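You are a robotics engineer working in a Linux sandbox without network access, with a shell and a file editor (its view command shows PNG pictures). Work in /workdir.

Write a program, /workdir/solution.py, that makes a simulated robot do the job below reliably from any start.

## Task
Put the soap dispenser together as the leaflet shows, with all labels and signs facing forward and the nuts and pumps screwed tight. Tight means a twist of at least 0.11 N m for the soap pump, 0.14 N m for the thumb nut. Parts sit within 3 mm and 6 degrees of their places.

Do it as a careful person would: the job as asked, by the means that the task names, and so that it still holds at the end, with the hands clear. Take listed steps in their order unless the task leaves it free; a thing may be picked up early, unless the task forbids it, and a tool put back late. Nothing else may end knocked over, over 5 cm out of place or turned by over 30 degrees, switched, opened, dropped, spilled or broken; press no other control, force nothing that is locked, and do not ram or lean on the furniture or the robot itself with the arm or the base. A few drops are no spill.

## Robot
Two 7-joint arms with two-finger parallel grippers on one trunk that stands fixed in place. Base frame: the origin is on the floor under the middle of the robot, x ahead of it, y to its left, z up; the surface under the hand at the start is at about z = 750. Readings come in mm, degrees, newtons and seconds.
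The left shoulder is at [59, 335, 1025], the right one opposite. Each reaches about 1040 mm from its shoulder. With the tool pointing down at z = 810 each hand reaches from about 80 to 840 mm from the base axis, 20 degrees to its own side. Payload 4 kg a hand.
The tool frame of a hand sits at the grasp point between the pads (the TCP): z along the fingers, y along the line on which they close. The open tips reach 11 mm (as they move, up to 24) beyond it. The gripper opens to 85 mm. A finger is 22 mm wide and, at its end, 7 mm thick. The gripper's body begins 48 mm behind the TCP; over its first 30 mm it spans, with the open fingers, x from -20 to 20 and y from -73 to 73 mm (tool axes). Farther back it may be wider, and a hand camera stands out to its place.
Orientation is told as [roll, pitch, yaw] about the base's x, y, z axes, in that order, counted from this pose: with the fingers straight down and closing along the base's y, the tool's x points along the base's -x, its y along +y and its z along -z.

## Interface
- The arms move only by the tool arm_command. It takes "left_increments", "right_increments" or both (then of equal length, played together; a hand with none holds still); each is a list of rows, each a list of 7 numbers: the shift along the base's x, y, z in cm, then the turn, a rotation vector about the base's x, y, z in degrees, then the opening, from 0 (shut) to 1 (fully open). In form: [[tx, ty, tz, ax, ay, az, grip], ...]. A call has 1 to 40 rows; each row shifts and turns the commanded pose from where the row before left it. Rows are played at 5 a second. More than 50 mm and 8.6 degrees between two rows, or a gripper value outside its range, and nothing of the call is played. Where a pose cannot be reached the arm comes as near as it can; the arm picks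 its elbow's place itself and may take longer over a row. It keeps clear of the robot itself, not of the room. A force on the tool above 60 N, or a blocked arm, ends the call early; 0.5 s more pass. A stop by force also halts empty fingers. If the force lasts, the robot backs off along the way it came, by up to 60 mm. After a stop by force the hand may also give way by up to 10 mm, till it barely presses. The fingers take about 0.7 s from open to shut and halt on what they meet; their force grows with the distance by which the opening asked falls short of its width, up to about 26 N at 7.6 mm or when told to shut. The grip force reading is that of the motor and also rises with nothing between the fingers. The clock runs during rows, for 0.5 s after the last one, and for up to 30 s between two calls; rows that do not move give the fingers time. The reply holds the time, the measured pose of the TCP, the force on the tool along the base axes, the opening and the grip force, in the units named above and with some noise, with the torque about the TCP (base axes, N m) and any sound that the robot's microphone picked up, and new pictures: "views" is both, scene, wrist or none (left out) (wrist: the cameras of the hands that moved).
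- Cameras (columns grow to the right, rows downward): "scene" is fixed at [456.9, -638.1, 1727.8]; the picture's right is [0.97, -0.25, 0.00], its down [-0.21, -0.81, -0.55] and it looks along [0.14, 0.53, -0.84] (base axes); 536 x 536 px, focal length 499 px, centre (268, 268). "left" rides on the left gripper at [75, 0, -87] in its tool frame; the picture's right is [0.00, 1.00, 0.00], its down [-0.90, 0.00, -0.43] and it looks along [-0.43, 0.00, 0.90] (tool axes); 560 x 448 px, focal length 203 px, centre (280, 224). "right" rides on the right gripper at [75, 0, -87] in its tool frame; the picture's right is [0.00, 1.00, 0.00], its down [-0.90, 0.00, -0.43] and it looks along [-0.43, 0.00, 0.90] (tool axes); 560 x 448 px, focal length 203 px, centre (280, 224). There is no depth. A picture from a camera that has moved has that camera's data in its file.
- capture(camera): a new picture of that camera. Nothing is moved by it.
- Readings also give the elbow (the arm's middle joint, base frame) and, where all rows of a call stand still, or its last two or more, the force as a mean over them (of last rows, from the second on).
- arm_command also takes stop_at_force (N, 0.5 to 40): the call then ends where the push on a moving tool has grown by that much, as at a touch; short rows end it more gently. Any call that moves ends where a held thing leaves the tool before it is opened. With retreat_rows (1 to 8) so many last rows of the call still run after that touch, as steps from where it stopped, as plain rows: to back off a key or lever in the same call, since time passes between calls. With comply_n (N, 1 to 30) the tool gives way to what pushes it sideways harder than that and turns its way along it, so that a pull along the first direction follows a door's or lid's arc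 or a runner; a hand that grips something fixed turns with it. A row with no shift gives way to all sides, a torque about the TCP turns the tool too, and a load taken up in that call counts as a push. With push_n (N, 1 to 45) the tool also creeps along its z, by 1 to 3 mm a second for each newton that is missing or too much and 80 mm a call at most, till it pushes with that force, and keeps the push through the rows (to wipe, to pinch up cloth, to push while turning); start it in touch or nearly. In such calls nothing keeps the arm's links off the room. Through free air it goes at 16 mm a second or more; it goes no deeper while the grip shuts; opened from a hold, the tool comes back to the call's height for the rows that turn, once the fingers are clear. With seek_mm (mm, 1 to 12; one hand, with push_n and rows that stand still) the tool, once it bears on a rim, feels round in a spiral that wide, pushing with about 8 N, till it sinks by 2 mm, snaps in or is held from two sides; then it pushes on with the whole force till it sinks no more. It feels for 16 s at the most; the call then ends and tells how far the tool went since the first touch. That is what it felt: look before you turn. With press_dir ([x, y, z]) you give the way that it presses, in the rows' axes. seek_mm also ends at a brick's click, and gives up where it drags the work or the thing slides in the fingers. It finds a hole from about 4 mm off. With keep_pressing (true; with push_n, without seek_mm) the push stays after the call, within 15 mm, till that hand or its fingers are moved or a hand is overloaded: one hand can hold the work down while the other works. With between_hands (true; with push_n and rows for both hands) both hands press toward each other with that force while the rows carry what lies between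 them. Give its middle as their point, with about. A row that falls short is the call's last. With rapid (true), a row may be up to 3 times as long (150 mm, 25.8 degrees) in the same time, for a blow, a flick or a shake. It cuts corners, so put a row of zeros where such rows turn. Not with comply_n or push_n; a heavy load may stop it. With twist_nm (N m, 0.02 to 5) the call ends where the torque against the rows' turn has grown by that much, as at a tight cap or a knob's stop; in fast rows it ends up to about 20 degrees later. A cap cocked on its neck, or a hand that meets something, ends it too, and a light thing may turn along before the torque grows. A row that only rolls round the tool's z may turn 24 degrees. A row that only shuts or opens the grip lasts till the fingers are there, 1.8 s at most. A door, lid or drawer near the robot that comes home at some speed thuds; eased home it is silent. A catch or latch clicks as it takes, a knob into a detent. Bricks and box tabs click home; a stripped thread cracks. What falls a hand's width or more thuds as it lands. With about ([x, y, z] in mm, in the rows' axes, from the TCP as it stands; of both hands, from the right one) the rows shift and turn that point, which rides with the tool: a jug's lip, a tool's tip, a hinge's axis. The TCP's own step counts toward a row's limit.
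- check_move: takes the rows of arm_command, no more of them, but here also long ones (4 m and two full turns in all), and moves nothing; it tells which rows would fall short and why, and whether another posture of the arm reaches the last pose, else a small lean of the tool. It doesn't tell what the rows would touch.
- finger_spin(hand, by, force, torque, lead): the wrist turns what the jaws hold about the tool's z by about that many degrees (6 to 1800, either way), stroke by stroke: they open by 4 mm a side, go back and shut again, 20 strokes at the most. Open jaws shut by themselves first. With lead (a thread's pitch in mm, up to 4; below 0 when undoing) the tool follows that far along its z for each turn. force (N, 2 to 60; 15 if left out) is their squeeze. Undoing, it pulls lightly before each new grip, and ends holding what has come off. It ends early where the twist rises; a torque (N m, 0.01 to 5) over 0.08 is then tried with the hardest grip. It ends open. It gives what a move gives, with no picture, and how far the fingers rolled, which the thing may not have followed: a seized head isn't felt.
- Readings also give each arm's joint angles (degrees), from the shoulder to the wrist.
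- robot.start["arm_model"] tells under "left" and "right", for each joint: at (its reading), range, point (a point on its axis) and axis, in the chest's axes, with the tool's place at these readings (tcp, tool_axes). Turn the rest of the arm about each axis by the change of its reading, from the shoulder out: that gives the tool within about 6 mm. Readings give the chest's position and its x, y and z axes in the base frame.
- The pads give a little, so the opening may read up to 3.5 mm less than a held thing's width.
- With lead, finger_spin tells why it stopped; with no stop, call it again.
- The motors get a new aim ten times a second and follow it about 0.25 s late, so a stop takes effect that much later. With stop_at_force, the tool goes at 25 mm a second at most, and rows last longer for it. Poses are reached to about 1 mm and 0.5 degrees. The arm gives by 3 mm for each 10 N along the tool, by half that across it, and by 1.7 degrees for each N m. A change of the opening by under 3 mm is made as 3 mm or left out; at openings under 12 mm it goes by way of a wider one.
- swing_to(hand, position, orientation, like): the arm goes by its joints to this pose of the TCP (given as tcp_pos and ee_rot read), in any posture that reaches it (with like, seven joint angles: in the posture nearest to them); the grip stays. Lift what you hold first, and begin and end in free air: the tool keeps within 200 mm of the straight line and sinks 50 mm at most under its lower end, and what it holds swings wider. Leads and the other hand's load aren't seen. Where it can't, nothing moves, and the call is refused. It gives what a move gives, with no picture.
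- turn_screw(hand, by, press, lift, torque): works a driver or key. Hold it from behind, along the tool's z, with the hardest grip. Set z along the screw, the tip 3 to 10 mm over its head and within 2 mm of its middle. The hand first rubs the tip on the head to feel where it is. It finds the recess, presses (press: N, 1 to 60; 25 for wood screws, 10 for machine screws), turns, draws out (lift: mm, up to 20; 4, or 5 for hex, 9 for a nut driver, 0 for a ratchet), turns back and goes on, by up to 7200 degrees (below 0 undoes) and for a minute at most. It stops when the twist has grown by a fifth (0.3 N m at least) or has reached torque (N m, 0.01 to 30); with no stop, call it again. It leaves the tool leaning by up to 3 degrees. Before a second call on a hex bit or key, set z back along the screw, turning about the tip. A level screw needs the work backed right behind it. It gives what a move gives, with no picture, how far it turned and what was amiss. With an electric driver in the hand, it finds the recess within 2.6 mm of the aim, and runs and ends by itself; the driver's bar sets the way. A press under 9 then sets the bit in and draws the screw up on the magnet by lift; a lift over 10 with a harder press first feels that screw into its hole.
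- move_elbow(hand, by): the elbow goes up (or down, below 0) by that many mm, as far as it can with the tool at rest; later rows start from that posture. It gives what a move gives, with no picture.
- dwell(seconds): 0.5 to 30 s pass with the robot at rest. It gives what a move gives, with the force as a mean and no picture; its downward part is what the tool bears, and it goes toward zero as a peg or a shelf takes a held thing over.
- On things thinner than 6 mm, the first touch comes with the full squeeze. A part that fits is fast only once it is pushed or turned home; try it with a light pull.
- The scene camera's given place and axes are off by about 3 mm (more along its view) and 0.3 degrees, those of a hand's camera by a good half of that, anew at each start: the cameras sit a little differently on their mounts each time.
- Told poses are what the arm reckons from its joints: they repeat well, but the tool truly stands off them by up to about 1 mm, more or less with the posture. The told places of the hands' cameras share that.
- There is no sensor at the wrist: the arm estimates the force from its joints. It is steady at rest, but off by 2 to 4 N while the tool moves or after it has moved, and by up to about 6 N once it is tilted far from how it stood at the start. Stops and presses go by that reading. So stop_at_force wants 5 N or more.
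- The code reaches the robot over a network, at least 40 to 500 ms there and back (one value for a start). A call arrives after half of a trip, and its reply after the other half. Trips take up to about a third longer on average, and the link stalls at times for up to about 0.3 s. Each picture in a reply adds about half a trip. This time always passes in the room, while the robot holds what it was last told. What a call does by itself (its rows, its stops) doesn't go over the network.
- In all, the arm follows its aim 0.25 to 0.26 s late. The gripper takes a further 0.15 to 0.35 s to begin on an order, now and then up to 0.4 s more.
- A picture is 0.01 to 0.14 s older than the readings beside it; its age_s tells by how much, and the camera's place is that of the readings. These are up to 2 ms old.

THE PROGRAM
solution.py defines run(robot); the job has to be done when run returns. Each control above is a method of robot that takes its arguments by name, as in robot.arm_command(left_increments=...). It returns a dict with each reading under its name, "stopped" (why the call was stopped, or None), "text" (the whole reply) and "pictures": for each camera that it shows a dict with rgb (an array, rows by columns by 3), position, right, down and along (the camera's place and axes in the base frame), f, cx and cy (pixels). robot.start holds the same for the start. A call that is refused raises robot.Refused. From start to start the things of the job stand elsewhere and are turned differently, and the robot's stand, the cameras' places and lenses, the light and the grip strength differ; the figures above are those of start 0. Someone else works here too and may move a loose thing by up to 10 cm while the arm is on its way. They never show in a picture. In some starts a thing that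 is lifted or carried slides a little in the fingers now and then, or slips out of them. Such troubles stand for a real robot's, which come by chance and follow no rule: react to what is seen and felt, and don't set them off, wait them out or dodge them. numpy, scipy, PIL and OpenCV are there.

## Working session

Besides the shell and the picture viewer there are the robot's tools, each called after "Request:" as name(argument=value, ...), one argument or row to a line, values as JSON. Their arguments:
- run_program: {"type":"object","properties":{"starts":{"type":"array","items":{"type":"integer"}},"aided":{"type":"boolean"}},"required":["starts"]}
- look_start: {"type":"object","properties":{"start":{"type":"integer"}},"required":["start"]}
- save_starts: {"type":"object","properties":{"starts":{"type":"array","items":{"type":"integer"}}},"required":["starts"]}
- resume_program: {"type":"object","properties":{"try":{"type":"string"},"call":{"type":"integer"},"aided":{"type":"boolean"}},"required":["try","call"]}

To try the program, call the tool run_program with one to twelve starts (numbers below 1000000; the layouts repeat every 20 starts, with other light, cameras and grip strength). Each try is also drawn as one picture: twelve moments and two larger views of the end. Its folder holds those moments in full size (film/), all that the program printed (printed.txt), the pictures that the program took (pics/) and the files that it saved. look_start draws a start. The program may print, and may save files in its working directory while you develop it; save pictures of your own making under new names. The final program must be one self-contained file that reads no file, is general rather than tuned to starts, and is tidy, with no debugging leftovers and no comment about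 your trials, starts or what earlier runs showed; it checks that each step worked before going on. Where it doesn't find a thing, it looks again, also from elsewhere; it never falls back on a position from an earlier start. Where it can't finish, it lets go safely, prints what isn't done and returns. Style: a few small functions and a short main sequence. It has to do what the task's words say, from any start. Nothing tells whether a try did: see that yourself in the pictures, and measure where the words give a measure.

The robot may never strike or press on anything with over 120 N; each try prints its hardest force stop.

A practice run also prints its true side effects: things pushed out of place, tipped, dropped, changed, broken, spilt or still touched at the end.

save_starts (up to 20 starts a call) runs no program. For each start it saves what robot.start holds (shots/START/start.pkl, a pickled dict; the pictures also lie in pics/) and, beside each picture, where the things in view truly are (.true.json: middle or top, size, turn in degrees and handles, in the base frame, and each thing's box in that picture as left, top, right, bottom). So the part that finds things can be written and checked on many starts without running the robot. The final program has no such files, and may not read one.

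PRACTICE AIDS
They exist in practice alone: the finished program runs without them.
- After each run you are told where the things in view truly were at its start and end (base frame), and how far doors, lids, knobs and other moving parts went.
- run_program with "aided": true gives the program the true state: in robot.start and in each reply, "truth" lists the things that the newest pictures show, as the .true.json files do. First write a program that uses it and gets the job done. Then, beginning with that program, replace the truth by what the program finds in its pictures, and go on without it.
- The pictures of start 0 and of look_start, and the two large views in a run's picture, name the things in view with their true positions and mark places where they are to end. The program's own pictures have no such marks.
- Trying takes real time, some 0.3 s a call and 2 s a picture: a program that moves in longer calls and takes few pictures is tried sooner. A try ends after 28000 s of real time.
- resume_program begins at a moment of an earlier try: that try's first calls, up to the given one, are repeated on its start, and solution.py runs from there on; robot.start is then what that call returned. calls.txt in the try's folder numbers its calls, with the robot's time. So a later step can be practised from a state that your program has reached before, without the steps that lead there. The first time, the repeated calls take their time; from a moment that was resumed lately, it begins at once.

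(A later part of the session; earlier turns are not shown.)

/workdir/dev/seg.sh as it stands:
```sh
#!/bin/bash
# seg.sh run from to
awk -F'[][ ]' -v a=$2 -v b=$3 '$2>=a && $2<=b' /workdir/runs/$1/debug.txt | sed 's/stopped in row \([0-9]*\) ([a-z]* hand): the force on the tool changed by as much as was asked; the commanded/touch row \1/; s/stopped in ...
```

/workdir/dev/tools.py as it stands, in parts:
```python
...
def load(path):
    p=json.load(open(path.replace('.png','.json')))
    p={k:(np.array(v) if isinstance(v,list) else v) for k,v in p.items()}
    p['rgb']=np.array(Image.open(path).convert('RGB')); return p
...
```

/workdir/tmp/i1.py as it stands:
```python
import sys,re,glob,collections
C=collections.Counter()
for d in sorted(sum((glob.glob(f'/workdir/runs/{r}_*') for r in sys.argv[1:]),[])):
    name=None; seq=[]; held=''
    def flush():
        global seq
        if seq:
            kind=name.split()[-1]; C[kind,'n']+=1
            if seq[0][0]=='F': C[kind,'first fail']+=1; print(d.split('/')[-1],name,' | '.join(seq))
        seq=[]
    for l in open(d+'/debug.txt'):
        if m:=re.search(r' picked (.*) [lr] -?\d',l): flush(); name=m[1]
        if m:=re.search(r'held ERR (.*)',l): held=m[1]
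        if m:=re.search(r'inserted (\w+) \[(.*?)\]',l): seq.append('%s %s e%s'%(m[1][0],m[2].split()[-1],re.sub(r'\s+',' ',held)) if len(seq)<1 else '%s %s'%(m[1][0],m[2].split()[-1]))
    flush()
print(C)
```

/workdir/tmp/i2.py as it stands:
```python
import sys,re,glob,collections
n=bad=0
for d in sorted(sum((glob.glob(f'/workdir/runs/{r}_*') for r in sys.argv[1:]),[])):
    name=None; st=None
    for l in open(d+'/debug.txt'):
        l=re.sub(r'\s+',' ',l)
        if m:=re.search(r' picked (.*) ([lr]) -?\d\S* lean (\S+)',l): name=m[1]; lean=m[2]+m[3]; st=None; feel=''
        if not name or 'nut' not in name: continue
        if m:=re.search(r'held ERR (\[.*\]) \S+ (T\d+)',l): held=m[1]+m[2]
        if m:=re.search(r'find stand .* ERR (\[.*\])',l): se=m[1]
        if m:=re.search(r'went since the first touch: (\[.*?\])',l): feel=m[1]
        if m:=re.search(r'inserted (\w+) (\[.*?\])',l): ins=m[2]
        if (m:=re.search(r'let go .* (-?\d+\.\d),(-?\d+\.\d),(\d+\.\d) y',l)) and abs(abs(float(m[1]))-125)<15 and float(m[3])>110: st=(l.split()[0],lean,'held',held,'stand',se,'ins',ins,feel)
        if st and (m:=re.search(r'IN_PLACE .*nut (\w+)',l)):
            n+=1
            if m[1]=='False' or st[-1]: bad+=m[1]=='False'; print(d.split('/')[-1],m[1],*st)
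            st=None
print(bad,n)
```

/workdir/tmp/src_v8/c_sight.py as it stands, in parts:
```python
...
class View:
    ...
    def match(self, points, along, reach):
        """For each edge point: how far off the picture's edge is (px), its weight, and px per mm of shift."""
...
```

```bash
cd /workdir && cat src/g_bench*; cat dev/debug.py
```

```text
# ---------------------------------------------------------------- the table

SURE, ENOUGH = 0.55, 0.42
Plan = namedtuple("Plan", "arm grip target")


def crowding(tool, opening, cloud, way=-UP):
    """What it costs to bring the hand straight to a pose past a cloud of points; endless if it would hit one."""
    hand, cost = hand_shape(opening, True), 0
    swept = np.r_[apply(tool, hand.corners), apply(tool, hand.corners) - 300 * way]
    if swept[:, 2].min() < TABLE + 0.5:
        return np.inf
    points = cloud[((cloud > swept.min(0) - 15) & (cloud < swept.max(0) + 15)).all(1)]
    for margin, price in (12, 0.5), (6, 1), (3, 2), (1.5, 3), (0, 25), (-2.5, np.inf):
        points = hand.meets(tool, points, margin, way)
        cost += price if len(points) else 0
    return cost


class Bench:
    """Both arms, and what is known of the things on the table."""

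    def __init__(self, robot):
        self.arms = [Arm(robot, side) for side in ("left", "right")]
        self.active, self.refused = None, robot.Refused
        self.stand = stand = Thing("stand", STAND)
        board, rack, self.rest = Thing("refill board", BOARD), Thing("pump board", RACK), Thing("plate rest", REST)
        kinds = ("shampoo", GREEN, -70), ("conditioner", ORANGE, 0), ("body wash", PURPLE, 70)
        self.plate = Plate("lock plate", None, stand, (0, 16, 118), self.rest)
        self.parts = [*(Bottle(f"{kind} refill", colour, stand, (x, 16, 12), board) for kind, colour, x in kinds),
                      self.plate,
                      Nut("left thumb nut", GOLD, stand, (-125, 16, 126), rack),
                      Nut("right thumb nut", GOLD, stand, (125, 16, 126), rack),
                      *(Pump(f"{kind} pump", BLACK, stand, (x, 16, 132), rack) for kind, _, x in kinds),
                      *(Sign(f"{kind} sign", colour, stand, (x, -35, 12), board) for kind, colour, x in kinds)]
        self.things = [self.stand, board, rack, Thing("leaflet", LEAFLET), *self.parts, self.rest]

    def others(self, *skipped):
        held = [arm.part for arm in self.arms]
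        return [(thing.shape, thing.pose) for thing in self.things if thing.pose is not None and thing not in (*skipped, *held)]

    def cloud(self, *skipped):
        """Points on the things; of those close above each other only the highest."""
        points = np.concatenate([np.zeros((0, 3))] + [apply(pose, shape.cloud) for shape, pose in self.others(*skipped)])
        points = points[np.argsort(-points[:, 2])]
        return points[np.unique(points // (0.7, 0.7, 15) @ (1e6, 1e2, 1), return_index=True)[1]]

    def move(self, thing, pose):
        for rider in self.parts:
            if rider.base is thing and rider.pose is not None:
                rider.pose = pose @ inv(thing.pose) @ rider.pose
        thing.pose = pose

    def use(self, arm):
        self.arms[arm.sign > 0].park()
        self.active = arm
        return arm

    def park(self):
        for arm in self.arms:
            arm.park()
        return True

    def look(self, arm):
        arm.play([STILL], views="wrist")
        view = View(arm, arm.reply["pictures"][arm.side])
        if arm.part:
            arm.check_hold(view)
        return view

    def look_from(self, arm, tool, opening=85):
        self.use(arm).rise()
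        arm.opening = opening
        arm.travel(tool)
        if arm.tool[2, 3] > tool[2, 3] + 10 and arm.lower(tool):
            raise Trouble("something is in the way")
        return self.look(arm)

    def in_sight(self, thing, views):
        """Whether enough of a thing should show for a fit."""
        count = sum(len(view.contour(thing.shape, thing.pose, self.others(thing))[0]) for view in views)
        return count > (25 if thing.loose else 100)

    def find(self, thing, views):
        """Fits a thing where it is expected or else anywhere on the table, and tells whether it was found."""
        others = self.others(thing)
        quality, pose = best(judge(thing, guess, views, others) for guess in thing.expected())
        if quality < SURE and not thing.tightened:
            rival = best(judge(thing, guess, views, others) for rest in thing.rests for guess in sweep(thing, *rest, views))
            quality, pose = rival if rival[0] > quality + 0.06 else (quality, pose)
        if quality > ENOUGH:
            self.move(thing, pose)
        return quality > ENOUGH

    def orient(self, part, views):
        """Picks the likeliest of a part's lookalike poses, and tells whether it is clearly the one."""
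        others, habit = self.others(part), 0.1 if part.base is self.stand and not part.thread else 0.02
        options = [part.compare(pose, views, others) for pose in part.lookalikes(part.pose)]
        options = [(quality + 0.25 * marking(part, pose, views, others) - habit * (apart(pose, part.pose)[1] > 12), pose)
                   for quality, pose in options if quality > best(options)[0] - 0.12]
        merit, part.pose = best(options)
        pointer = unit(part.mark.mean(0) - part.middle)
        return all(merit > other + 0.1 for other, pose in options if (pose[:3, :3] @ pointer) @ (part.pose[:3, :3] @ pointer) < 0.65)

    def overview(self):
        views = []
        for arm in self.arms:
            own = [self.look_from(arm, upright((x, y * arm.sign, 1060), yaw * arm.sign))
                   for x, y, yaw in ((450, 120, 90), (540, 260, 180), (450, 330, 270))]
            table = grid(steps(330, 600, 10), steps(-200, 150, 10), [TABLE])
            arm.white = np.median(np.concatenate([view.probe(view.rgb, table, []) for view in own]), 0)
            views += own
        return views

    def calibrate(self, arm, views):
        things = [thing for thing in self.things[:3] if self.find(thing, views)]
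        close = [self.look_from(arm, arm.rolled(self.stand.pose[:3, 3] + 225 * UP, roll * arm.sign), opening)
                 for roll, opening in ((120, 85), (0, 50), (-120, 20))]
        calibrate(arm, things, close + [view for view in views if view.arm is arm], self.others)

    def survey(self):
        """Looks over the whole table and finds everything that is not on the stand yet."""
        views = self.overview()
        if not self.find(self.stand, views):
            raise Trouble("the stand is not to be seen")
        for arm in self.arms[::-1]:
            if arm.mount is MOUNT:
                self.calibrate(arm, views)
        self.find(self.stand, views)
        for thing in self.things[1:-1]:
            if thing.base is not self.stand and not self.find(thing, views):
                thing.pose = None
        for part in self.parts:
            if part.base is not self.stand and part.pose is not None:
                self.orient(part, views)
                self.seat(part)
        if self.rest.pose is None and self.plate.pose is not None:
            self.rest.pose = lifted(self.plate.pose, TABLE - self.plate.pose[2, 3])
        return True

    def seat(self, part):
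        """Notes what a part stands on."""
        points = apply(part.pose, part.shape.cloud)
        touched = (base for base in (self.stand, part.store)
                   if base.pose is not None and base.shape.distance(apply(inv(base.pose), points)).min() < 2.5)
        part.base = self.stand if part.in_place() else next(touched, None)

    def vantages(self, part):
        """Poses from which to see a part from all round: first from safely above, then from as low as there is room."""
        middle, cloud = apply(part.pose, part.middle), self.cloud()
        arm = min(self.arms, key=lambda arm: arm.posture(upright(middle, 0))[2] - 80 * (arm is self.active))
        faces = [np.clip(arm.sign * arm.posture(part.pose @ upright(part.middle, yaw + 90))[0], -150, 150) for yaw in part.faces]
        for rolls, heights in ((110, -110, 0), [975]), ((*faces, -50, 50, 145, -145, 0), steps(middle[2] + 70, 975, 30)):
            for roll in rolls:
                side = arm.rolled(middle, roll * arm.sign) @ frame((60, 0, 0))
                tools = (arm.eased(lifted(side, height - middle[2])) for height in heights)
                tool = next((tool for tool in tools if arm.posture(tool)[2] > 260 and crowding(tool, 85, cloud) == 0), None)
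                if tool is not None and exposed((tool @ MOUNT)[:3, 3], apply(part.pose, part.core), self.others(part)).mean() > 0.2:
                    yield arm, tool

    def inspect(self, part):
        """Looks at a part from around it until it is clear how it lies. Tells whether it was there."""
        views = []
        for arm, tool in self.vantages(part):
            views.append(self.look_from(arm, tool))
            if len(views) > 1:
                if not all(self.find(thing, views) for thing in (part.base, part) if thing):
                    return False
                if self.orient(part, views):
                    part.refine(views, self.others(part))
                    break
        self.seat(part)
        return len(views) > 1

    def search(self, part):
        """Looks for a part from close by, all over the table."""
        for arm, y, x in product(self.arms[::-1], (430, 260, 90), (620, 380)):
            part.pose = None
            views = [self.look_from(arm, arm.rolled((x, y * arm.sign, 990), roll)) for roll in (90, -90)]
            if self.find(part, views) and self.inspect(part):
                return True

    def locate(self, part):
        """Makes sure of where a part is, and searches for it if it has gone."""
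        if part.pose is None or not (self.inspect(part) or part.tightened):
            part.pose, part.base = None, None
            self.survey()
            if not (part.pose is not None and self.inspect(part) or self.search(part)):
                raise Trouble("it is nowhere to be seen")

    def easiest(self, part, pose, targets):
        """What it costs at the least to bring a part from a pose to one of some targets, and the plan for that."""
        cloud = self.cloud(part)

        def room(grip, at):
            tool, points = at @ grip.pose, np.r_[cloud, apply(at, part.shape.cloud)]
            cost = 2 * sum(np.allclose(tool, tried, atol=(0.4, 0.4, 0.4, 60)) for tried in part.tried)
            cost += crowding(backed(tool, grip.reach), grip.opening, points)
            return cost + crowding(tool, grip.opening, points, tool[:3, 2]) if grip.reach and cost < np.inf else cost

        slanted = [grip._replace(cost=grip.cost + 12, reach=80) for grip in part.grips if -0.85 < (pose @ grip.pose)[2, 2]]
        options, least, easiest = [], np.inf, None
        for arm, grip in product(self.arms, part.grips + slanted * (pose is part.pose) if targets else []):
            cost = grip.cost + max(arm.strain(backed(pose @ grip.pose, distance)) for distance in {0, grip.reach})
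            if cost < np.inf and (cost := cost + room(grip, pose)) < np.inf:
                options += [(cost + to.cost + arm.strain(to.pose @ grip.pose), Plan(arm, grip, to)) for to in targets]
        for cost, plan in sorted(options, key=lambda option: option[0]):
            if cost < least and (cost := cost + room(plan.grip._replace(reach=0), plan.target.pose)) < least:
                least, easiest = cost, plan
        return least, easiest

    def plan(self, part):
        """How to bring a part to its place, or else to a free spot from which that is easier."""
        cost, plan = self.easiest(part, part.pose, part.targets())
        if cost > 25 and part.store.pose is not None:
            cloud, spots = self.cloud(part), []
            for spot in part.spots():
                nearby = cloud[cloud[:, 2] > (spot.pose[2, 3] + 10 if spot.socket else TABLE + 9)]
                if not len(part.shape.meets(spot.pose, nearby, 12)) and max(apart(spot.pose, part.pose)) > 15:
                    onward = min(self.easiest(part, spot.pose, part.targets())[0], 40) if spot.socket else spot.cost
                    spots.append(spot._replace(cost=onward))
            detour, other = self.easiest(part, part.pose, spots)
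            plan = other if detour + 10 < cost else plan
        return plan


# ================================================================ DEV WRAPPER
import time as _time, pickle as _pickle, traceback as _tb
np.set_printoptions(precision=1, suppress=True, linewidth=200)
_L = open('debug.txt', 'w'); _S = dict(t=0, n=0, truth={}, bench=None, looks=[], calls=[])
def _log(*a): print(f"[{_S['n']} {_S['t']:.0f}s]", *a, file=_L, flush=True)
def _p(T):
    if T is None: return 'None'
    return '%.1f,%.1f,%.1f y%.1f t%.1f' % (*T[:3, 3], np.degrees(np.arctan2(T[1, 0], T[0, 0])), np.degrees(np.arccos(np.clip(T[2, 2], -1, 1))))
def _tool(a): return '%s %.1f,%.1f,%.1f lean %.0f,%.0f yaw %.0f' % (a.side[0], *attitude(a.tool)) + ' roll %.0f/%.0f' % (a.roll, a.posture(a.tool)[0])
_MID = {STAND: (0, 0, 67.5), BOTTLE: (0, 0, 67.5), PLATE: (0, 0, 4), NUT: (0, 0, 7), PUMP: (0, -7.5, -26), SIGN: (0, 0, 14), BOARD: (0, 0, 8), RACK: (0, 0, 59), LEAFLET: (0, 0, 133), REST: (0, 0, 10)}
def _err(thing, pose=None):
    pose = thing.pose if pose is None else pose
    if pose is None: return ''
    key = 'soap pump' if thing.shape is PUMP else 'thumb nut' if thing.shape is NUT else thing.name
    c = apply(pose, _MID[thing.shape]); T = [t for t in _S['truth'] if key in t['name']]
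    if not T: return ''
    t = min(T, key=lambda t: norm(c - t['centre']))
    return 'ERR %s y%.0f T%d' % (c - t['centre'], wrap(np.degrees(np.arctan2(pose[1, 0], pose[0, 0])) - t['yaw']), t['tilt'])
class _Robot:
    def __init__(s, r): s.r = r; s.start = r.start; s.Refused = r.Refused
    def __getattr__(s, name):
        def call(**kw):
            try: r = getattr(s.r, name)(**kw)
            except s.r.Refused as e: _log('REFUSED', name, e); raise
            _S['n'] += 1; _S['t'] = r.get('time', _S['t'])
            if r.get('pictures'): _S['truth'] = r.get('truth', [])
            side = kw.get('hand') or ('left' if 'left_increments' in kw else 'right')
            extra = [l[:170] for l in r['text'].split('\n') if l and not l.startswith(('left_', 'right_', 'chest', 'time', 'stopped', 'strokes')) and 'allow a turn' not in l and 'picture' not in l]
            if r.get('stopped') or extra: _log('   >', name, side[0], (r.get('stopped') or '')[:100], *extra, r.get(side + '_tcp_pos'), 'F', r.get(side + '_ft_force'), r.get(side + '_ft_torque'), 'gap', r.get(side + '_finger_gap'))
            _S['calls'].append((_S['n'], name, side, {k: v for k, v in r.items() if k.startswith(side) or k in ('time', 'stopped')}))
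            return r
        return call
def _wrap(owner, name, before=None, after=None):
    get = owner.get if isinstance(owner, dict) else lambda n: getattr(owner, n)
    f = get(name)
    def g(*a, **k):
        if before: before(*a, **k)
        t0 = _time.process_time(); r = f(*a, **k); _S['cpu'] = _time.process_time() - t0
        if after: after(r, *a, **k)
        return r
    owner.__setitem__(name, g) if isinstance(owner, dict) else setattr(owner, name, g)
_G = globals(); _Q = []
_wrap(_G, 'judge', after=lambda r, *a, **k: _Q.append(r[0]))
_M = []
_wrap(_G, 'marking', after=lambda r, *a: _M.append(r))
_wrap(Bench, '__init__', after=lambda r, b, *a: _S.update(bench=b))
_wrap(Bench, 'find', lambda *a: _Q.clear(), lambda r, b, t, v: _log('  find', t.name, len(v), 'v', r, 'q %.2f/%.2f n%d' % (_Q[0] if _Q else 0, max(_Q, default=0), len(_Q)), _p(t.pose), _err(t), '%.1fs' % _S['cpu']))
_wrap(Bench, 'orient', lambda *a: (_Q.clear(), _M.clear()), lambda r, b, t, v: t.shape is not PLATE and _log('  orient', t.name, r, ' '.join('%.0f' % (100 * q) for q in sorted(_Q)[::-1][:4]), 'm', ' '.join('%.0f' % (10 * m) for m in _M[:5]), _p(t.pose), _err(t)))
def _after_look(v, b, a):
    _S['looks'].append(dict(n=_S['n'], side=a.side, tool=a.tool, gap=a.gap, mount=a.mount, white=a.white, held=a.part and a.part.name, hold=a.hold, before=_S['hold'], poses={t.name: t.pose for t in b.things}, truth=_S['truth']))
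    if a.part:
        d = between(_S['hold'], a.hold); _log(' look', _tool(a), *(('HOLD change', *d) if norm(d[0]) > .01 else ()), 'held', _err(a.part))
    else: _log(' look', _tool(a))
_wrap(Bench, 'look', lambda b, a: _S.update(hold=a.hold), _after_look)
_wrap(_G, 'drag', lambda b, p: _log('DRAG', p.name, _p(p.pose)), lambda r, b, p: _log('DRAGGED', _tool(b.active), _p(p.pose)))
_wrap(Bench, 'plan', after=lambda r, b, p: r and _log('PLAN', p.name, r[0].side, 'grip', attitude(r[1].pose), 'REACH' * bool(r[1].reach), 'to', r[2].base.name, _p(r[2].place), 'rolls %.0f %.0f' % (r[0].posture(p.pose @ r[1].pose)[0], r[0].posture(r[2].pose @ r[1].pose)[0]), '%.1fs' % _S['cpu']))
_wrap(Arm, 'slides', after=lambda r, a: _log(' SLIDES', r, *(np.array(c[3][a.side + '_tcp_pos']) - _S['calls'][-4][3][a.side + '_tcp_pos'] for c in _S['calls'][-3:])))
_wrap(Part, 'in_place', after=lambda r, p: _log('IN_PLACE', p.name, r, *p.offset()))
_wrap(Bench, 'survey', lambda b: _log('SURVEY'))
_wrap(Arm, 'unwind', lambda a: _log(' unwind', _tool(a), a.reply[a.side + '_joint angles']), lambda r, a: _log('     ->', _tool(a), a.reply[a.side + '_joint angles']))
_wrap(_G, 'pick', after=lambda r, b, a, p, g: _log(' picked', p.name, _tool(a), 'gap', a.gap))
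_wrap(_G, 'let_go', lambda a, o: _log(' let go', _tool(a), a.part and _p(inv(_S['bench'].stand.pose) @ a.part.pose)))
for _n in ('screw_nut', 'screw_pump', 'undo_pump'): _wrap(_G, _n, lambda b, p, n=_n: _log(n.upper(), p.name, *p.offset()), lambda r, b, p: _log(' screwed', _tool(b.active)))
_wrap(Pump, 'finished', after=lambda r, p: p.tightened and _log('FINAL', p.name, r, *p.offset(), _err(p)))
_wrap(Nut, 'finished', after=lambda r, p: p.tightened and _log('FINAL', p.name, r, *p.offset(), _err(p)))
_wrap(_G, 'clinch', lambda a, t: _log(' clinch', t), lambda r, *a: _log('FINAL nut %.1f' % r))
_wrap(_G, 'persist', lambda b, n, *a: (_log('=====', n), _S.setdefault('marks', {}).update({_S['n']: _state(b, n)})), lambda r, b, n, *a: _log('===== done', n, r))
_wrap(_G, 'insert', lambda a, g, s: _log(' insert goal %.1f,%.1f,%.1f' % tuple(g[:3, 3]), 'aim err', *between(a.aim, a.tool)), lambda r, a, g, s: _log(' inserted', r, *between(g, a.tool)))
def _state(b, name):
    return dict(name=name, arms=[{k: getattr(a, k) for k in ('mount', 'white', 'opening')} for a in b.arms],
                things=[dict({k: v for k, v in vars(t).items() if k in ('pose', 'origin', 'started', 'tightened')}, base=t.base and t.base.name) for t in b.things])
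def _trouble(self, *a):
    Exception.__init__(self, *a); _log('TROUBLE', *a, '@', '<'.join(f.name for f in _tb.extract_stack()[::-1][1:9] if f.name not in ('g', '<listcomp>', '<genexpr>')))
Trouble.__init__ = _trouble
_run = run
def run(robot):
    try: _run(_Robot(robot))
    except BaseException:
        _log(_tb.format_exc()); print(_tb.format_exc()[-500:])
    finally:
        _log('END cpu %.0f' % _time.process_time()); _pickle.dump(dict(looks=_S['looks'], calls=_S['calls'], marks=_S.get('marks')), open('looks.pkl', 'wb'))
```

```bash
cd /workdir && dev/seg.sh 058_start101 255 275 260; echo ......; dev/seg.sh 058_start101 395 424 260; echo; tail -22 solution.py | cut -c1-220; sed -n 375,395p runs/058_start101/calls.txt | cut -c1-200
```

```text
[255 659s]  picked left thumb nut r 478.1,-443.9,793.2 lean -14,-26 yaw -29 roll 28/24 gap 21.6
[258 669s]  look r 463.3,-247.3,981.5 lean 28,9 yaw 107 roll -56/-61 held ERR [-0.3  1.3 -5. ] y-129 T5
[258 669s]   find stand 1 v True q 0.54/0.54 n3 471.4,-116.8,750.0 y92.4 t0.0 ERR [1.4 0.2 0.5] y0 T0 2.6s
[261 677s]  look r 463.8,-248.0,927.7 lean 29,9 yaw 108 roll -52/-56 held ERR [-0.1  1.7 -4.8] y-128 T6
[261 677s]   find stand 2 v True q 0.53/0.53 n3 471.3,-116.6,750.0 y92.4 t0.0 ERR [1.3 0.4 0.5] y0 T0 3.0s
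[261 677s]  insert goal 463.3,-247.7,914.0 aim err [ 0.3 -0.1  0.5] [ 0.2 -0.   0.1]
[262 683s]    > r touch row 11 [463.6, -248.1, 911.0] F [-0.1, -2.0, 1.2] [0.13, -0.03, 0.08] gap 21.6
[265 689s]  SLIDES True [-2.1 -0.6 -0.3] [2.3 1.1 0.3] [0.3 0.  0.1]
[266 699s]    > r stopped in row 2 (right hand): it sank and bears again, or is held from two sides; the commanded pos the right tool went since the first touch: [-2.1, 0.9, -3.8] [461.8, -247.3, 907.2] F [-0.9, -0.8, -0.2] [0.11, -0.25, -0.05] gap 21.6
[270 705s]  SLIDES False [-0.2  0.   0. ] [0.1 0.  0. ] [0. 0. 0.]
[270 705s]  inserted True [-1.5  0.4 -6.8] [0.9 0.8 0.6]
[270 705s]  let go r 461.8,-247.3,907.2 lean 29,10 yaw 108 roll -51/-54 -124.1,18.0,125.8 y45.6 t1.2
[275 712s]  look r 461.7,-301.3,974.7 lean 0,-0 yaw 93 roll -90/-100
......
[397 1006s]  picked right thumb nut r 582.9,-523.6,793.5 lean 13,8 yaw 120 roll -39/-36 gap 21.6
[400 1014s]  look r 448.7,11.7,980.1 lean -13,-8 yaw -58 roll 47/63 held ERR [ 1.3 -2.2 -2.4] y-60 T0
[400 1014s]   find stand 1 v True q 0.60/0.60 n1 471.8,-115.1,750.0 y92.7 t0.0 ERR [1.8 0.9 0.5] y1 T0 0.1s
[403 1020s]  look r 448.0,12.2,926.1 lean -13,-8 yaw -58 roll 44/61 held ERR [ 1.6 -1.7 -2.4] y-60 T0
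[403 1020s]   find stand 2 v True q 0.57/0.57 n1 472.5,-115.1,750.0 y93.0 t0.0 ERR [2.5 0.9 0.5] y1 T0 0.2s
[403 1020s]  insert goal 448.2,11.7,913.0 aim err [-0.1  0.3  0.1] [-0.   0.2 -0. ]
[404 1023s]    > r touch row 11 [448.0, 11.8, 912.9] F [-1.1, 0.1, -0.2] [0.04, -0.15, 0.08] gap 21.6
[407 1028s]  SLIDES True [2.1 1.5 0. ] [-1.7 -1.2  0.1] [0.  0.1 0.1]
[408 1045s]    > r  the right tool went since the first touch: [-4.1, -3.3, -4.2] [443.8, 8.5, 908.7] F [7.4, -9.3, 8.4] [-0.08, -0.24, -0.01] gap 21.6
[412 1052s]  SLIDES True [ 1.8  0.3 -0.8] [-2.4  0.3  0.1] [-1.7  0.5 -0.3]
[412 1052s]  inserted False [-5.9 -1.3 -6.1] [-0.1 -0.8  0.3]
[416 1056s]  look r 448.3,13.3,982.6 lean -13,-8 yaw -57 roll 49/63 held ERR [ 0.1 -0.4 -2.9] y-52 T17
[416 1056s]   find stand 1 v True q 0.44/0.44 n3 473.7,-120.4,750.0 y92.6 t0.0 ERR [  9.7 -32.4 -39.5] y1 T17 2.6s
[418 1062s]    > r touch row 11 [450.0, 9.9, 945.2] F [-0.7, 1.5, -9.0] [0.16, -0.1, 0.11] gap 22.0
[418 1062s] TROUBLE something is in the way @ look_from<home_in<put<advance<persist<persist<persist
[420 1069s]    > r stopped in row 25 (right hand): the held thing left the tool; the commanded pose is now the measured heard: thud, thud, thud, thud [584.3, -524.9, 982.8] F [-1.6, -0.7, -0.5] [0.19, -0.19, 0.04] gap 0.0
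[420 1069s] TROUBLE it slipped out of the fingers @ read<play<follow<travel<recover<persist<persist
[420 1069s]  let go r 584.3,-524.9,982.8 lean 14,7 yaw 120 roll -39/-39 None
[422 1072s] SURVEY

_survey = Bench.survey
def _restore(b):
    Bench.survey = _survey; T = {t.name: t for t in b.things}
    for a, s in zip(b.arms, _st['arms']): vars(a).update(s)
    for t, s in zip(b.things, _st['things']): vars(t).update(s); t.base = T.get(s['base'])
    _S['skip'] = [p.name for p in b.parts][:[p.name for p in b.parts].index(_st['name'])]
    return True
Bench.survey = _restore
_persist = persist
def persist(b, name, *a): return name in _S.get('skip', ()) or _persist(b, name, *a)

_persist2 = persist
def persist(b, name, *a):
    if name == _STOP: raise SystemExit
    return _persist2(b, name, *a)
_STOP = 'shampoo pump'
_pick3 = pick; _TW = [3, -3, 4]; _NU = [(-2.2, 0, 2.6), (2.4, 1, 2.8)]
def pick(b, a, p, g):
    _pick3(b, a, p, g)
    if isinstance(p, Bottle) and _TW: a.hold = a.hold @ spin(_TW.pop())
    if isinstance(p, Nut) and _NU: a.hold = frame(_NU.pop()) @ a.hold
Arm.check_hold = lambda a, v: setattr(v, 'load', [(a.part.shape, a.part.pose)])
375 948.4 s arm_command
376 950.4 s arm_command
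377 951.6 s arm_command
378 953.1 s arm_command
379 957.5 s arm_command
380 959.1 s arm_command
381 960.5 s arm_command
382 962.1 s arm_command
383 963.1 s arm_command
384 965.9 s arm_command
385 966.7 s arm_command
386 973.1 s arm_command
387 973.9 s arm_command
388 986.0 s arm_command
389 990.7 s arm_command
390 991.5 s arm_command
391 992.7 s arm_command
392 1000.6 s arm_command
393 1001.4 s arm_command
394 1003.6 s arm_command
395 1005.2 s arm_command
```

```bash
cd /workdir && python3 - <<'E'
import pickle,numpy as np
d=pickle.load(open('runs/058_start101/looks.pkl','rb'))
for n,name,side,r in d['calls']:
    if 396<=n<=421 or 261<=n<=272: print(n,side[0],r[side+'_tcp_pos'],r[side+'_ee_rot'],'F',r[side+'_ft_force'],r[side+'_ft_torque'],r[side+'_finger_gap'])
for l in d['looks']:
    if 403<=l['n']<=417:
        print(l['n'],[(t['name'],t['centre'],t['tilt']) for t in l['truth'] if 'nut' in t['name'] or t['name']=='stand'])
E
sed -n 1,234p src/e_things.py
```

```text
261 r [463.8, -248.0, 927.7] [0.0, -30.1, 107.8] F [-0.5, -1.1, 1.1] [-0.02, -0.28, 0.12] 21.6
262 r [463.6, -248.1, 911.0] [0.0, -30.1, 107.7] F [-0.1, -2.0, 1.2] [0.13, -0.03, 0.08] 21.6
263 r [461.5, -248.7, 910.7] [0.0, -30.1, 107.8] F [-1.0, -1.6, -1.8] [0.3, -0.18, 0.0] 21.6
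264 r [465.9, -247.0, 911.3] [0.0, -30.1, 107.8] F [-1.6, -2.1, 0.3] [0.26, -0.37, -0.16] 21.6
265 r [463.9, -248.1, 911.1] [0.0, -30.1, 107.8] F [-0.8, -1.6, -0.3] [0.21, -0.08, -0.09] 21.6
266 r [461.8, -247.3, 907.2] [0.7, -30.9, 107.9] F [-0.9, -0.8, -0.2] [0.11, -0.25, -0.05] 21.6
267 r [461.8, -247.3, 907.2] [0.7, -30.8, 107.9] F [-0.9, -0.8, -0.7] [0.12, -0.24, -0.04] 21.6
268 r [461.6, -247.3, 907.2] [0.5, -30.8, 108.0] F [2.6, 2.0, -1.4] [0.12, -0.24, -0.04] 21.6
269 r [461.9, -247.3, 907.2] [0.7, -30.9, 108.0] F [-5.8, -1.3, 0.4] [0.12, -0.31, -0.02] 21.6
270 r [461.8, -247.3, 907.2] [0.7, -30.9, 107.9] F [-1.7, -0.7, -0.6] [0.11, -0.22, -0.01] 21.6
271 r [461.8, -247.3, 907.2] [0.7, -30.8, 107.9] F [-1.3, -1.0, -0.7] [0.1, -0.23, -0.02] 32.4
272 r [462.0, -247.5, 931.9] [0.7, -30.8, 107.9] F [-2.2, -0.6, -0.9] [0.15, -0.23, -0.06] 32.4
396 r [583.1, -523.7, 786.6] [-0.2, -15.4, 120.0] F [0.2, -1.2, 0.8] [0.13, -0.08, 0.02] 21.6
397 r [582.9, -523.6, 793.5] [-0.2, -15.4, 120.0] F [-0.4, -0.4, -2.8] [0.19, 0.02, 0.1] 21.6
398 r [583.3, -523.4, 981.2] [-0.2, -15.5, 120.0] F [-0.6, -0.2, -1.8] [0.1, -0.13, 0.08] 21.6
399 r [448.6, 11.9, 979.8] [-0.4, -15.3, -58.0] F [-0.3, -0.8, -1.0] [0.08, -0.19, 0.08] 21.6
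400 r [448.7, 11.7, 980.1] [-0.4, -15.3, -58.0] F [-0.3, -0.8, -1.0] [0.08, -0.18, 0.08] 21.6
401 r [448.1, 12.3, 980.1] [-0.4, -15.2, -57.5] F [-0.2, 0.2, -1.0] [-0.06, -0.15, 0.17] 21.6
402 r [448.0, 12.1, 925.8] [-0.4, -15.3, -57.5] F [-1.2, -0.5, -0.3] [0.1, -0.28, 0.28] 21.6
403 r [448.0, 12.2, 926.1] [-0.4, -15.3, -57.5] F [-1.2, -0.4, -0.3] [0.08, -0.27, 0.27] 21.6
404 r [448.0, 11.8, 912.9] [-0.1, -15.7, -57.1] F [-1.1, 0.1, -0.2] [0.04, -0.15, 0.08] 21.6
405 r [450.1, 13.3, 912.9] [-0.1, -15.7, -57.1] F [-1.9, -0.9, -1.5] [0.06, -0.44, 0.15] 21.6
406 r [446.3, 10.6, 913.0] [-0.1, -15.7, -57.1] F [0.7, 0.4, -2.0] [-0.06, -0.01, 0.08] 21.6
407 r [448.0, 11.9, 913.0] [-0.1, -15.7, -57.1] F [-1.3, 0.1, -1.0] [-0.06, -0.37, 0.14] 21.6
408 r [443.8, 8.5, 908.7] [0.2, -16.1, -57.3] F [7.4, -9.3, 8.4] [-0.08, -0.24, -0.01] 21.6
409 r [444.0, 9.9, 907.2] [0.4, -16.0, -57.3] F [8.0, -7.9, 11.4] [0.01, -0.16, 0.12] 21.6
410 r [445.8, 10.2, 906.4] [0.2, -16.0, -57.3] F [6.5, -8.9, 9.7] [-0.07, -0.38, 0.1] 21.6
411 r [441.6, 10.2, 907.3] [0.7, -15.9, -57.2] F [8.4, -5.3, 8.7] [-0.05, -0.23, 0.05] 21.6
412 r [442.3, 10.4, 906.9] [0.4, -15.9, -57.1] F [7.6, -6.5, 9.2] [-0.08, -0.18, 0.06] 21.6
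413 r [436.1, 14.7, 974.5] [0.1, -15.1, -56.7] F [-0.2, -0.3, -12.7] [0.17, -0.29, 0.01] 22.0
414 r [437.1, 14.2, 980.5] [0.1, -15.2, -56.8] F [0.3, -1.6, -14.8] [0.1, -0.32, -0.04] 22.0
415 r [448.3, 13.3, 982.7] [0.1, -15.2, -57.3] F [-1.0, 2.0, -10.0] [0.15, -0.33, -0.01] 22.0
416 r [448.3, 13.3, 982.6] [0.2, -15.2, -57.3] F [-1.1, 2.1, -9.9] [0.14, -0.33, -0.02] 22.0
417 r [451.0, 5.9, 979.6] [-0.5, -15.7, -57.7] F [-1.3, 2.9, -8.6] [0.06, -0.22, 0.11] 22.0
418 r [450.0, 9.9, 945.2] [-0.3, -15.2, -57.5] F [-0.7, 1.5, -9.0] [0.16, -0.1, 0.11] 22.0
419 r [449.7, 9.7, 981.3] [-0.2, -15.3, -57.5] F [0.3, -0.5, -11.7] [0.12, -0.12, -0.01] 22.0
420 r [584.3, -524.9, 982.8] [-0.5, -15.6, 120.5] F [-1.6, -0.7, -0.5] [0.19, -0.19, 0.04] 0.0
421 r [584.2, -525.0, 983.0] [-0.4, -15.6, 120.5] F [-1.1, -1.3, -0.9] [0.27, -0.14, 0.06] 12.0
403 [('thumb nut', [448.0, 11.0, 905.0], 0), ('thumb nut', [459.0, -242.0, 883.0], 0)]
416 [('thumb nut', [450.0, 11.0, 962.0], 17), ('thumb nut', [457.0, -227.0, 884.0], 17)]


# ---------------------------------------------------------------- the parts

GREEN = ((88, 0.22, 0.15), (168, 2, 9))
ORANGE = ((12, 0.47, 0.3), (35, 2, 9))
PURPLE = ((252, 0.2, 0.15), (340, 2, 9))
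GOLD = ((36, 0.44, 0.2), (62, 2, 9))
BLACK = ((-9, -1, -1), (369, 0.35, 0.6))

Grip = namedtuple("Grip", "pose width opening cost reach", defaults=[0])


class Target(namedtuple("Target", "base place cost socket", defaults=(0, True))):
    @property
    def pose(self):
        return self.base.pose @ self.place


def grips(middle, depth, width, slack, yaws, tilts=(0,), cost=0, aside=0, turn=(0, 0, 0)):
    """Poses of the tool on a part, its finger tips reaching by a depth beyond a middle point."""
    return [Grip(frame(middle, turn) @ spin(yaw) @ frame(turn=(0, 180 + tilt, 0))
                 @ frame((aside * np.sign(tilt), 0, depth - finger_tip(width))), width, width + slack, cost + abs(tilt) / 20)
            for yaw in yaws for tilt in tilts]


def slants(*angles):
    return [*angles, *(-angle for angle in angles)]


class Thing:
    """Something on the table. It may ride on a base, and then moves with it."""
    loose, middle, tries, rests = False, (0, 0, 0), 2, [(frame(), range(0, 360, 3))]

    def __init__(self, name, shape, colour=None):
        self.name, self.shape, self.colour = name, shape, colour
        self.pose, self.base, self.tightened = None, None, False

    def expected(self):
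        return [] if self.pose is None else [self.pose]

    def stances(self, guess):
        """The ways to fit the thing near a guess: the first pose, how far it may sway, and how much it is favoured."""
        return [(guess, (6, 6, 0.001, 0.001, 0.001, 6), 0)]


class Part(Thing):
    """A part: its place on the stand, how deep it slides in, and how high it rests there until it is screwed down."""
    loose, tries, label, turns, thread, drop = True, 4, (0, 0), [0], 0, 0
    holders, places, leans, faces, wiggles = [], [], [], [], [0]
    mark, plain, facing, boldness = np.zeros((1, 3)), np.zeros((1, 3)), (0, 0, 1), 1
    twist, sidestep, snug, lies_level = 0.5, 0, 0.1, True

    def __init__(self, name, colour, stand, place, store):
        super().__init__(name, self.shape, colour)
        self.stand, self.place, self.store, self.origin, self.tried = stand, frame(place), store, None, []
        points = shuffled(grid(*map(steps, self.shape.cloud.min(0) - 12, self.shape.cloud.max(0) + 12, [2] * 3)))
        distance, bare = self.shape.distance(points), (points[:, 2] < self.label[0]) | (points[:, 2] > self.label[1])
        self.core, self.halo = points[bare & (abs(distance + 2) < 1.5)][:60], points[abs(distance - 9) < 3][:90]

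    def seats(self):
        """The holders on its store and, once it has been handled, its place on the stand."""
        holders = [self.store.pose @ holder for holder in self.holders if self.store.pose is not None]
        return holders + [self.stand.pose @ self.place] * (self.origin is not None)

    def expected(self):
        return super().expected() or [lifted(seat, z) for seat in self.seats() for z in {0, self.thread}]

    def stances(self, guess):
        level, stances = levelled(guess, self.middle), [(guess, (5, 5, 2, 9, 9, 6), -0.07)]
        if apart(level, guess)[1] > 6:
            stances.append((guess, (5, 5, 2, 1, 1, 6), -0.02))
        if self.lies_level or abs(guess[2, 2]) > 0.9:
            heights = np.array([TABLE, TABLE + 8]) - apply(level, self.shape.corners)[:, 2].min()
            stances.append((level, (6, 6, 2, 0.001, 0.001, 6), 0))
            stances += [(lifted(level, height), (6, 6, 0.1, 0.001, 0.001, 6), 0.04) for height in heights if abs(height) < 3.5]
        for seat in self.seats():
            shift, turn = between(frame(), levelled(inv(seat) @ guess, self.middle))
            if norm(shift) < self.thread + 8 and guess[2, 2] > 0.9:
                height, yaw = (shift[2], turn[2]) if self.thread else (0, round(turn[2] / 90) * 90)
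                sink, twist, favour = (1, 6, 0.06) if self.thread else (0.1, 0.2, self.snug)
                stances.append((lifted(seat, height) @ spin(yaw), (0.15, 0.15, sink, 0.01, 0.01, twist), favour))
        return stances

    def offset(self):
        """How far the part is shifted and turned from its place, in the stand's axes."""
        return between(self.place, inv(self.stand.pose) @ self.pose)

    def in_place(self):
        """Whether the part sits in its place, screwed down or not."""
        shift, turn = self.offset()
        if self.thread:
            return norm(shift[:2]) < 5 and -5 < shift[2] < self.thread + 4 and self.pose[2, 2] > 0.97
        return norm(shift) < 3 and self.pose[2, 2] > 0.995 and min(abs(wrap(turn[2] - yaw)) for yaw in self.turns) < 20

    def finished(self):
        return self.in_place()

    def lookalikes(self, pose):
        """The poses that are easily mistaken for one another."""
        return [pose]

    def compare(self, pose, views, others):
        """How well a lookalike fits, and its pose. If they all have the same outline, only the marking tells."""
        return 0, pose

    def refine(self, views, others):
        """Measures more finely what matters most about the part."""

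    def targets(self):
        return [Target(self.stand, lifted(self.place, self.thread + self.drop) @ spin(turn)) for turn in self.turns]

    def layings(self):
        """The ways to lay the part down, as lean, twist and cost: the more upright the better."""
        now, twist = norm(tipping(self.pose[:3, 2], UP)), np.degrees(np.arctan2(*self.pose[2, :2]))
        return [(lean, twist, (lean > 45) * lean / 4) for lean in {min(lean, now) for lean in self.leans}]

    def spots(self):
        """Where the part can be put down on its store in order to be taken anew."""
        for holder, yaw in product(self.holders, range(0, 360, 45 if self.thread else 180)):
            yield Target(self.store, holder @ spin(yaw))
        for (x, y), (lean, twist, cost), yaw in product(self.places, self.layings(), range(-180, 180, 45)):
            pose = spin(yaw) @ frame(turn=(lean, 0, 0)) @ spin(twist) @ frame(np.negative(self.middle))
            height = 8 - apply(pose, self.shape.corners)[:, 2].min()
            yield Target(self.store, frame((x, y, height)) @ pose, cost + (lean > 45) * abs(yaw) / 16, False)


class Bottle(Part):
    shape, middle, depth, label = BOTTLE, (0, 0, 67), 22, (36, 96)
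    rests = [(frame((0, 0, 4)), range(0, 90, 10)), (frame((0, 52, 27), (90, 0, 0)), range(0, 360, 10))]
    grips = (grips((0, 0, 120), 11, 24, 16, range(0, 360, 15))
             + grips((0, 0, 82), 12, 48, 12, range(0, 360, 90), slants(30, 45, 60, 75), 2)
             + [grip for z, depth in product((25, 45, 65, 90), (5, -7))
                for grip in grips((0, 0, z), depth, 48, 10, range(0, 360, 90), slants(75, 90, 105), 5 - depth / 4)])
    places, leans, wiggles = grid((-75, 0, 75), (0, 50)), (0, 90), (0, 2.5, -2.5)
    mark, plain = (grid(steps(-15, 15, 5), [-24], zs) for zs in ((50, 58, 66, 74, 82), (30, 34, 97)))
    facing, boldness, twist = (0, -1, 0), 0.25, 3

    def stances(self, guess):
        """A lying bottle may rest with one edge on something."""
        rolled = [(levelled(guess, self.middle) @ spin(angle), (5, 5, 2, 9, 9, 6), -0.05) for angle in (-12, 12)]
        return super().stances(guess) + rolled * bool(abs(guess[2, 2]) < 0.5)

    def lookalikes(self, pose):
        return [pose @ spin(angle) for angle in range(0, 360, 90)]


class Plate(Part):
    shape, middle, depth, turns = PLATE, (0, 0, 4), 23, [0, 180]
    sidestep, drop = 95, 6
    rests = [(frame((0, 0, z)), range(0, 180, 3)) for z in (20, 3)]
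    grips = grips((0, 0, 4), 11, 44, 14, (0, 180)) + grips((0, 0, 4), 3, 44, 14, (0, 180), cost=30)


class Nut(Part):
    shape, middle, depth, turns = NUT, (0, 0, 7), 1, range(0, 360, 45)
    thread, lead, sweep, overhang = 6.5, 1, 230, 0
    rests, places, leans = [(frame((0, 0, z)), [0]) for z in (0, 9, 126)], grid((-70, 0, 70), [-60]), (0, 35, 90, 112)
    grips = (grips((0, 0, 7), 4.5, 22, 12, range(0, 360, 10))
             + grips((0, 0, 7), 2, 22, 10, range(0, 360, 10), slants(*range(15, 181, 15)), 4, 5)
             + grips((0, 0, 7), 4.5, 22, 10, range(0, 360, 10), slants(60, 75, 90, 105), -1, 2)
             + grips((0, 0, 7), 3, 13.4, 14, (0, 180), range(-180, 180, 10), 6, turn=(90, 0, 0)))
    mark, plain = grid((-1, 0, 1), (-1, 0, 1), [0]), grid((-5, 5), (-5, -3, 3, 5), [0])
    facing, boldness = (0, 0, -1), -0.2

    def lookalikes(self, pose):
        turns = [spin(yaw) @ frame(turn=(lean, 0, 0)) for lean in (0, 30, 86, 180) for yaw in range(0, 360, 30 if lean % 180 else 360)]
        others = [frame(apply(pose, self.middle)) @ turn @ frame(np.negative(self.middle)) for turn in turns]
        return [pose] if self.in_place() else [pose, *others]

    def compare(self, pose, views, others):
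        return judge(self, pose, views, others)

    def finished(self):
        return self.tightened

    def targets(self):
        return super().targets() if self.pose[2, 2] > 0.98 else []


class Pump(Part):
    shape, middle, depth, holders = PUMP, (0, 0, 20), 101, [frame((x, 40, 118)) for x in (-70, 0, 70)]
    thread, lead, sweep, overhang = 6, 3, 180, 55
    started, undone, allowance = False, False, 17
    rests = ([(frame((0, 0, z), (0, 95 * k, 0)), range(0, 360, 10)) for z in (15, 24, 142) for k in (-1, 1)]
             + [(frame((0, 0, z), (0, tilt, 0)), range(0, 360, 30)) for z, tilt in ((50, 180), (148, 14))])
    grips = (grips((0, 0, 9), 7, 32, 14, (90, 270))
             + grips((0, 0, 9), 7, 32, 14, (60, 75, 105, 120, 240, 255, 285, 300), cost=1)
             + grips((0, 0, 13.5), 4, 32, 12, range(0, 360, 15), slants(*range(30, 136, 15)), 2)
             + grips((0, 0, 13.5), 4, 32, 40, [0, 180, *slants(15, 30, 150, 165)], slants(*range(30, 106, 15)), 3))
    places, twist, lies_level = grid((-60, 0, 60), [-55]), 3, False

    def targets(self):
        return [Target(self.stand, lifted(self.place, self.thread) @ spin(yaw), 15 * bool(yaw)) for yaw in range(0, 360, 30)]

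    def layings(self):
        return [(90, twist, 50) for twist in (90, -90)]

    def lookalikes(self, pose):
        return [pose @ spin(angle) for angle in range(0, 360, 20)]

    def compare(self, pose, views, others):
        return judge(self, pose, views, others, coloured=False)

    def refine(self, views, others):
        """The spout's direction is taken from each picture by itself, as each is a little off in its own way."""
        poses = [fit(self.shape, self.pose, [view], others, self.pose, (2, 2, 1, 0.01, 0.01, 6))[1] for view in views]
        self.pose = self.pose @ spin(np.median([between(frame(), inv(self.pose) @ pose)[1][2] for pose in poses]))

    def finished(self):
        shift, turn = self.offset()
        return self.tightened and shift[2] < 1.6 and abs(turn[2]) < 4


class Sign(Part):
    shape, middle, depth, holders = SIGN, (0, 0, 14), 8, [frame((x, -75, 8)) for x in (-72, 0, 72)]
    rests = [(frame((0, 0, z), turn) @ frame((0, 0, -14)), range(0, 180, 10))
             for turn, heights in (((90, 0, 0), (2, 10, 18)), ((0, 0, 0), (14, 22, 32)), ((0, 90, 0), (26, 34))) for z in heights]
    grips = (grips((0, 0, 18), 4, 52, 6, (90, 270), [0, *slants(24, 30, 45, 60)])
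             + grips((0, 0, 24), 1.3, 52, 6, (90, 270), slants(45, 60), 6, -10)
             + grips((0, 0, 4), 1.3, 52, 6, (90, 270), slants(120, 135), 3, 10)
             + [grip for z in (2, 14, 26) for grip in grips((0, 0, z), 1.5, 52, 6, (90, 270), slants(90), 3)]
             + [grip for x, side in product((-22, 0, 22), (-90, 90))
                for grip in grips((x, 0, 14), 1.4, 28, 10, (0, 180), (0, 45, -45), 8, -10, (side, 0, 0))])
    places = grid((-60, 0, 60), [30])
    mark, plain = (grid(steps(-16, 16, 2), [-2], zs) for zs in ((17, 18, 19), (12, 13, 23, 24)))
    facing, faces, boldness, snug = (0, -1, 0), (0, 180), 0.33, 0.25

    def lookalikes(self, pose):
        inverted = [pose @ frame((0, 0, 28), (0, 180, 0))] * bool(self.origin is not None or pose[2, 2] < 0.9)
        return [start @ spin(angle) for start in (pose, *inverted) for angle in (0, 180)]

    def layings(self):
        return [(90, 180, 45), (90, 0, 60)]
```

```bash
cd /workdir && python3 tmp/i1.py 053 | tail -20; python3 tmp/i2.py 053 | tail; grep -n "inserted\|insert goal\|touch\|went since" runs/058_start101/debug.txt | head -40 | cut -c1-60,150-260
```

```text
053_start102 conditioner refill F 17.7 e[ 1. -0.6 -0.1] y2 T1 | F 17.4 | F 17.6 | F 17.7 | F 17.8 | F 17.5
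053_start93 shampoo refill F 16.5 e[ 1. 0.7 -0. ] y-1 T0 | T -0.1
Counter({('sign', 'n'): 42, ('refill', 'n'): 38, ('pump', 'n'): 33, ('nut', 'n'): 32, ('plate', 'n'): 11, ('refill', 'first fail'): 2})
053_start100 True [344 r0,-0 held [-1.2 -1.3 -0.6]T0 stand [ 0.8 -0.7 0.5] ins [-0.5 0.2 -1.5] [-0.2, -0.1, -2.7]
053_start101 False [218 r-14,-26 held [ 0.4 2.5 -2.1]T5 stand [1. 0.3 0.5] ins [ 0.3 -0.2 0.5] 
053_start101 False [361 r13,7 held [ 0.6 0.7 -0.8]T0 stand [5.6 2.8 0.5] ins [-8.2 6.8 -5.9] [-5.7, 2.0, -2.0]
053_start110 True [235 r-0,-0 held [ 0.8 -1. -0.8]T0 stand [-0.8 0.1 0.5] ins [-0.4 -0.6 -1.1] [-0.4, -0.6, -2.8]
053_start92 False [268 r-0,-0 held [-1.2 -0.7 -3. ]T1 stand [ 1.5 -0.1 0.5] ins [-0.5 -0.3 -0.1] 
053_start94 True [312 r0,0 held [-0.6 -1.2 -1. ]T0 stand [-0.6 -1.4 0.5] ins [ 6.8 4.8 -1.9] [6.3, 4.6, -0.1]
053_start96 True [317 r-0,15 held [ 0.2 1.1 -0.2]T1 stand [-1.8 1.3 0.5] ins [-1.1 -1.1 -2.1] [-1.4, -1.1, -4.0]
3 25
34:[61 165s]  insert goal 458.0,-187.4,894.6 aim err [-0.  -
38:[64 172s]  inserted False [ 0.4  0.1 19.4] [-0.2  0.4 -2.
43:[71 186s]  insert goal 457.8,-187.4,894.6 aim err [ 0.  -
46:[73 193s]  inserted True [ 0.3 -0.   0. ] [-0.  -0.   2.3
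95:[115 292s]  insert goal 455.3,-117.5,895.7 aim err [-0.  
99:[118 298s]  inserted False [ 0.4  0.7 20.1] [-0.5  0.1 -2
104:[124 311s]  insert goal 455.3,-117.6,895.7 aim err [ 0.1
108:[127 318s]  inserted False [ 0.1  0.5 20. ] [-0.5  0.1 -
113:[133 331s]  insert goal 456.5,-117.6,895.7 aim err [ 0.2
117:[136 337s]  inserted False [ 0.8  1.1 19. ] [ 0.1  0.2 -
122:[142 351s]  insert goal 453.6,-117.7,895.7 aim err [-0. 
125:[144 357s]  inserted True [ 0.2  0.6 -0.3] [-0.3  0.   2
176:[188 462s]  insert goal 452.5,-48.0,895.0 aim err [-0.2 
179:[190 468s]  inserted True [ 0.2 -0.  -0. ] [0.2 0.2 2.5]
212:[220 538s]  insert goal 455.3,-116.8,889.0 aim err [ 0.3
214:[222 551s]  inserted True [-0.7 -1.  -0.1] [-0.1 -0.   0
258:[261 677s]  insert goal 463.3,-247.7,914.0 aim err [ 0.3
261:[266 699s]    > arm_command r stopped in row 2 (right ha went since the first touch: [-2.1, 0.9, -3.8] [461.8, -247.3, 907.2] F [-0.9, -0.8, -0.2] [0.11, -0.25, -0.05]
263:[270 705s]  inserted True [-1.5  0.4 -6.8] [0.9 0.8 0.6]
349:[403 1020s]  insert goal 448.2,11.7,913.0 aim err [-0.1 
352:[408 1045s]    > arm_command r  the right tool went sinc4, -0.01] gap 21.6
354:[412 1052s]  inserted False [-5.9 -1.3 -6.1] [-0.1 -0.8 
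```

```bash
cd /workdir && cat > tmp/f1.py <<'E'
import pickle,numpy as np,glob,re,sys,collections
R=collections.defaultdict(list)
for f in sorted(sum([glob.glob(f'runs/{p}_*') for p in sys.argv[1:]],[])):
    try: d=pickle.load(open(f+'/looks.pkl','rb'))
    except Exception: continue
    C={n:(s,r) for n,_,s,r in d['calls']}
    looks=[l['n'] for l in d['looks']]
    for line in open(f+'/debug.txt'):
        m=re.match(r'\[(\d+) \d+s\]  picked (.*?) ([lr]) ',line)
        if m:
            n=int(m[1]); s,r=C[n]; h=max(k for k in looks if k<n)
            if C[h][0]!=s: continue
            F=np.array(r[s+'_ft_force']); F0=np.array(C[h][1][s+'_ft_force'])
            R[m[2].split()[-1]].append((F[2],F[2]-F0[2],f,n))
for k,v in R.items():
    a=np.array([x[:2] for x in v]); print(k,len(v),'abs',np.percentile(a[:,0],[0,5,50,95,100]).round(1),'rel',np.percentile(a[:,1],[0,5,50,95,100]).round(1),min(v,key=lambda x:x[1])[2:])
E
python3 tmp/f1.py 043 049 053; grep -h "it is stuck" runs/0[45]*/debug.txt | wc -l;  grep -l "it is stuck" runs/0*/debug.txt
```

```text
refill 119 abs [-3.7 -2.7 -1.1  0.7  1.7] rel [-4.9 -3.9 -1.8 -0.3  0.9] ('runs/043_start70', 88)
plate 36 abs [-5.  -3.4 -1.8 -0.2  0.4] rel [-4.1 -3.8 -2.4 -0.5 -0.1] ('runs/053_start99', 158)
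nut 88 abs [-4.  -2.9 -0.9  1.1  2.5] rel [-4.3 -3.7 -1.4  0.6  1.8] ('runs/053_start100', 311)
pump 103 abs [-4.5 -3.4 -1.1  0.5  2.8] rel [-5.5 -3.6 -1.6  0.4  2.3] ('runs/043_start59', 626)
sign 143 abs [-5.1 -3.  -0.9  1.6  3.3] rel [-4.6 -2.9 -1.2  0.4  1.8] ('runs/053_start92', 954)
0
```

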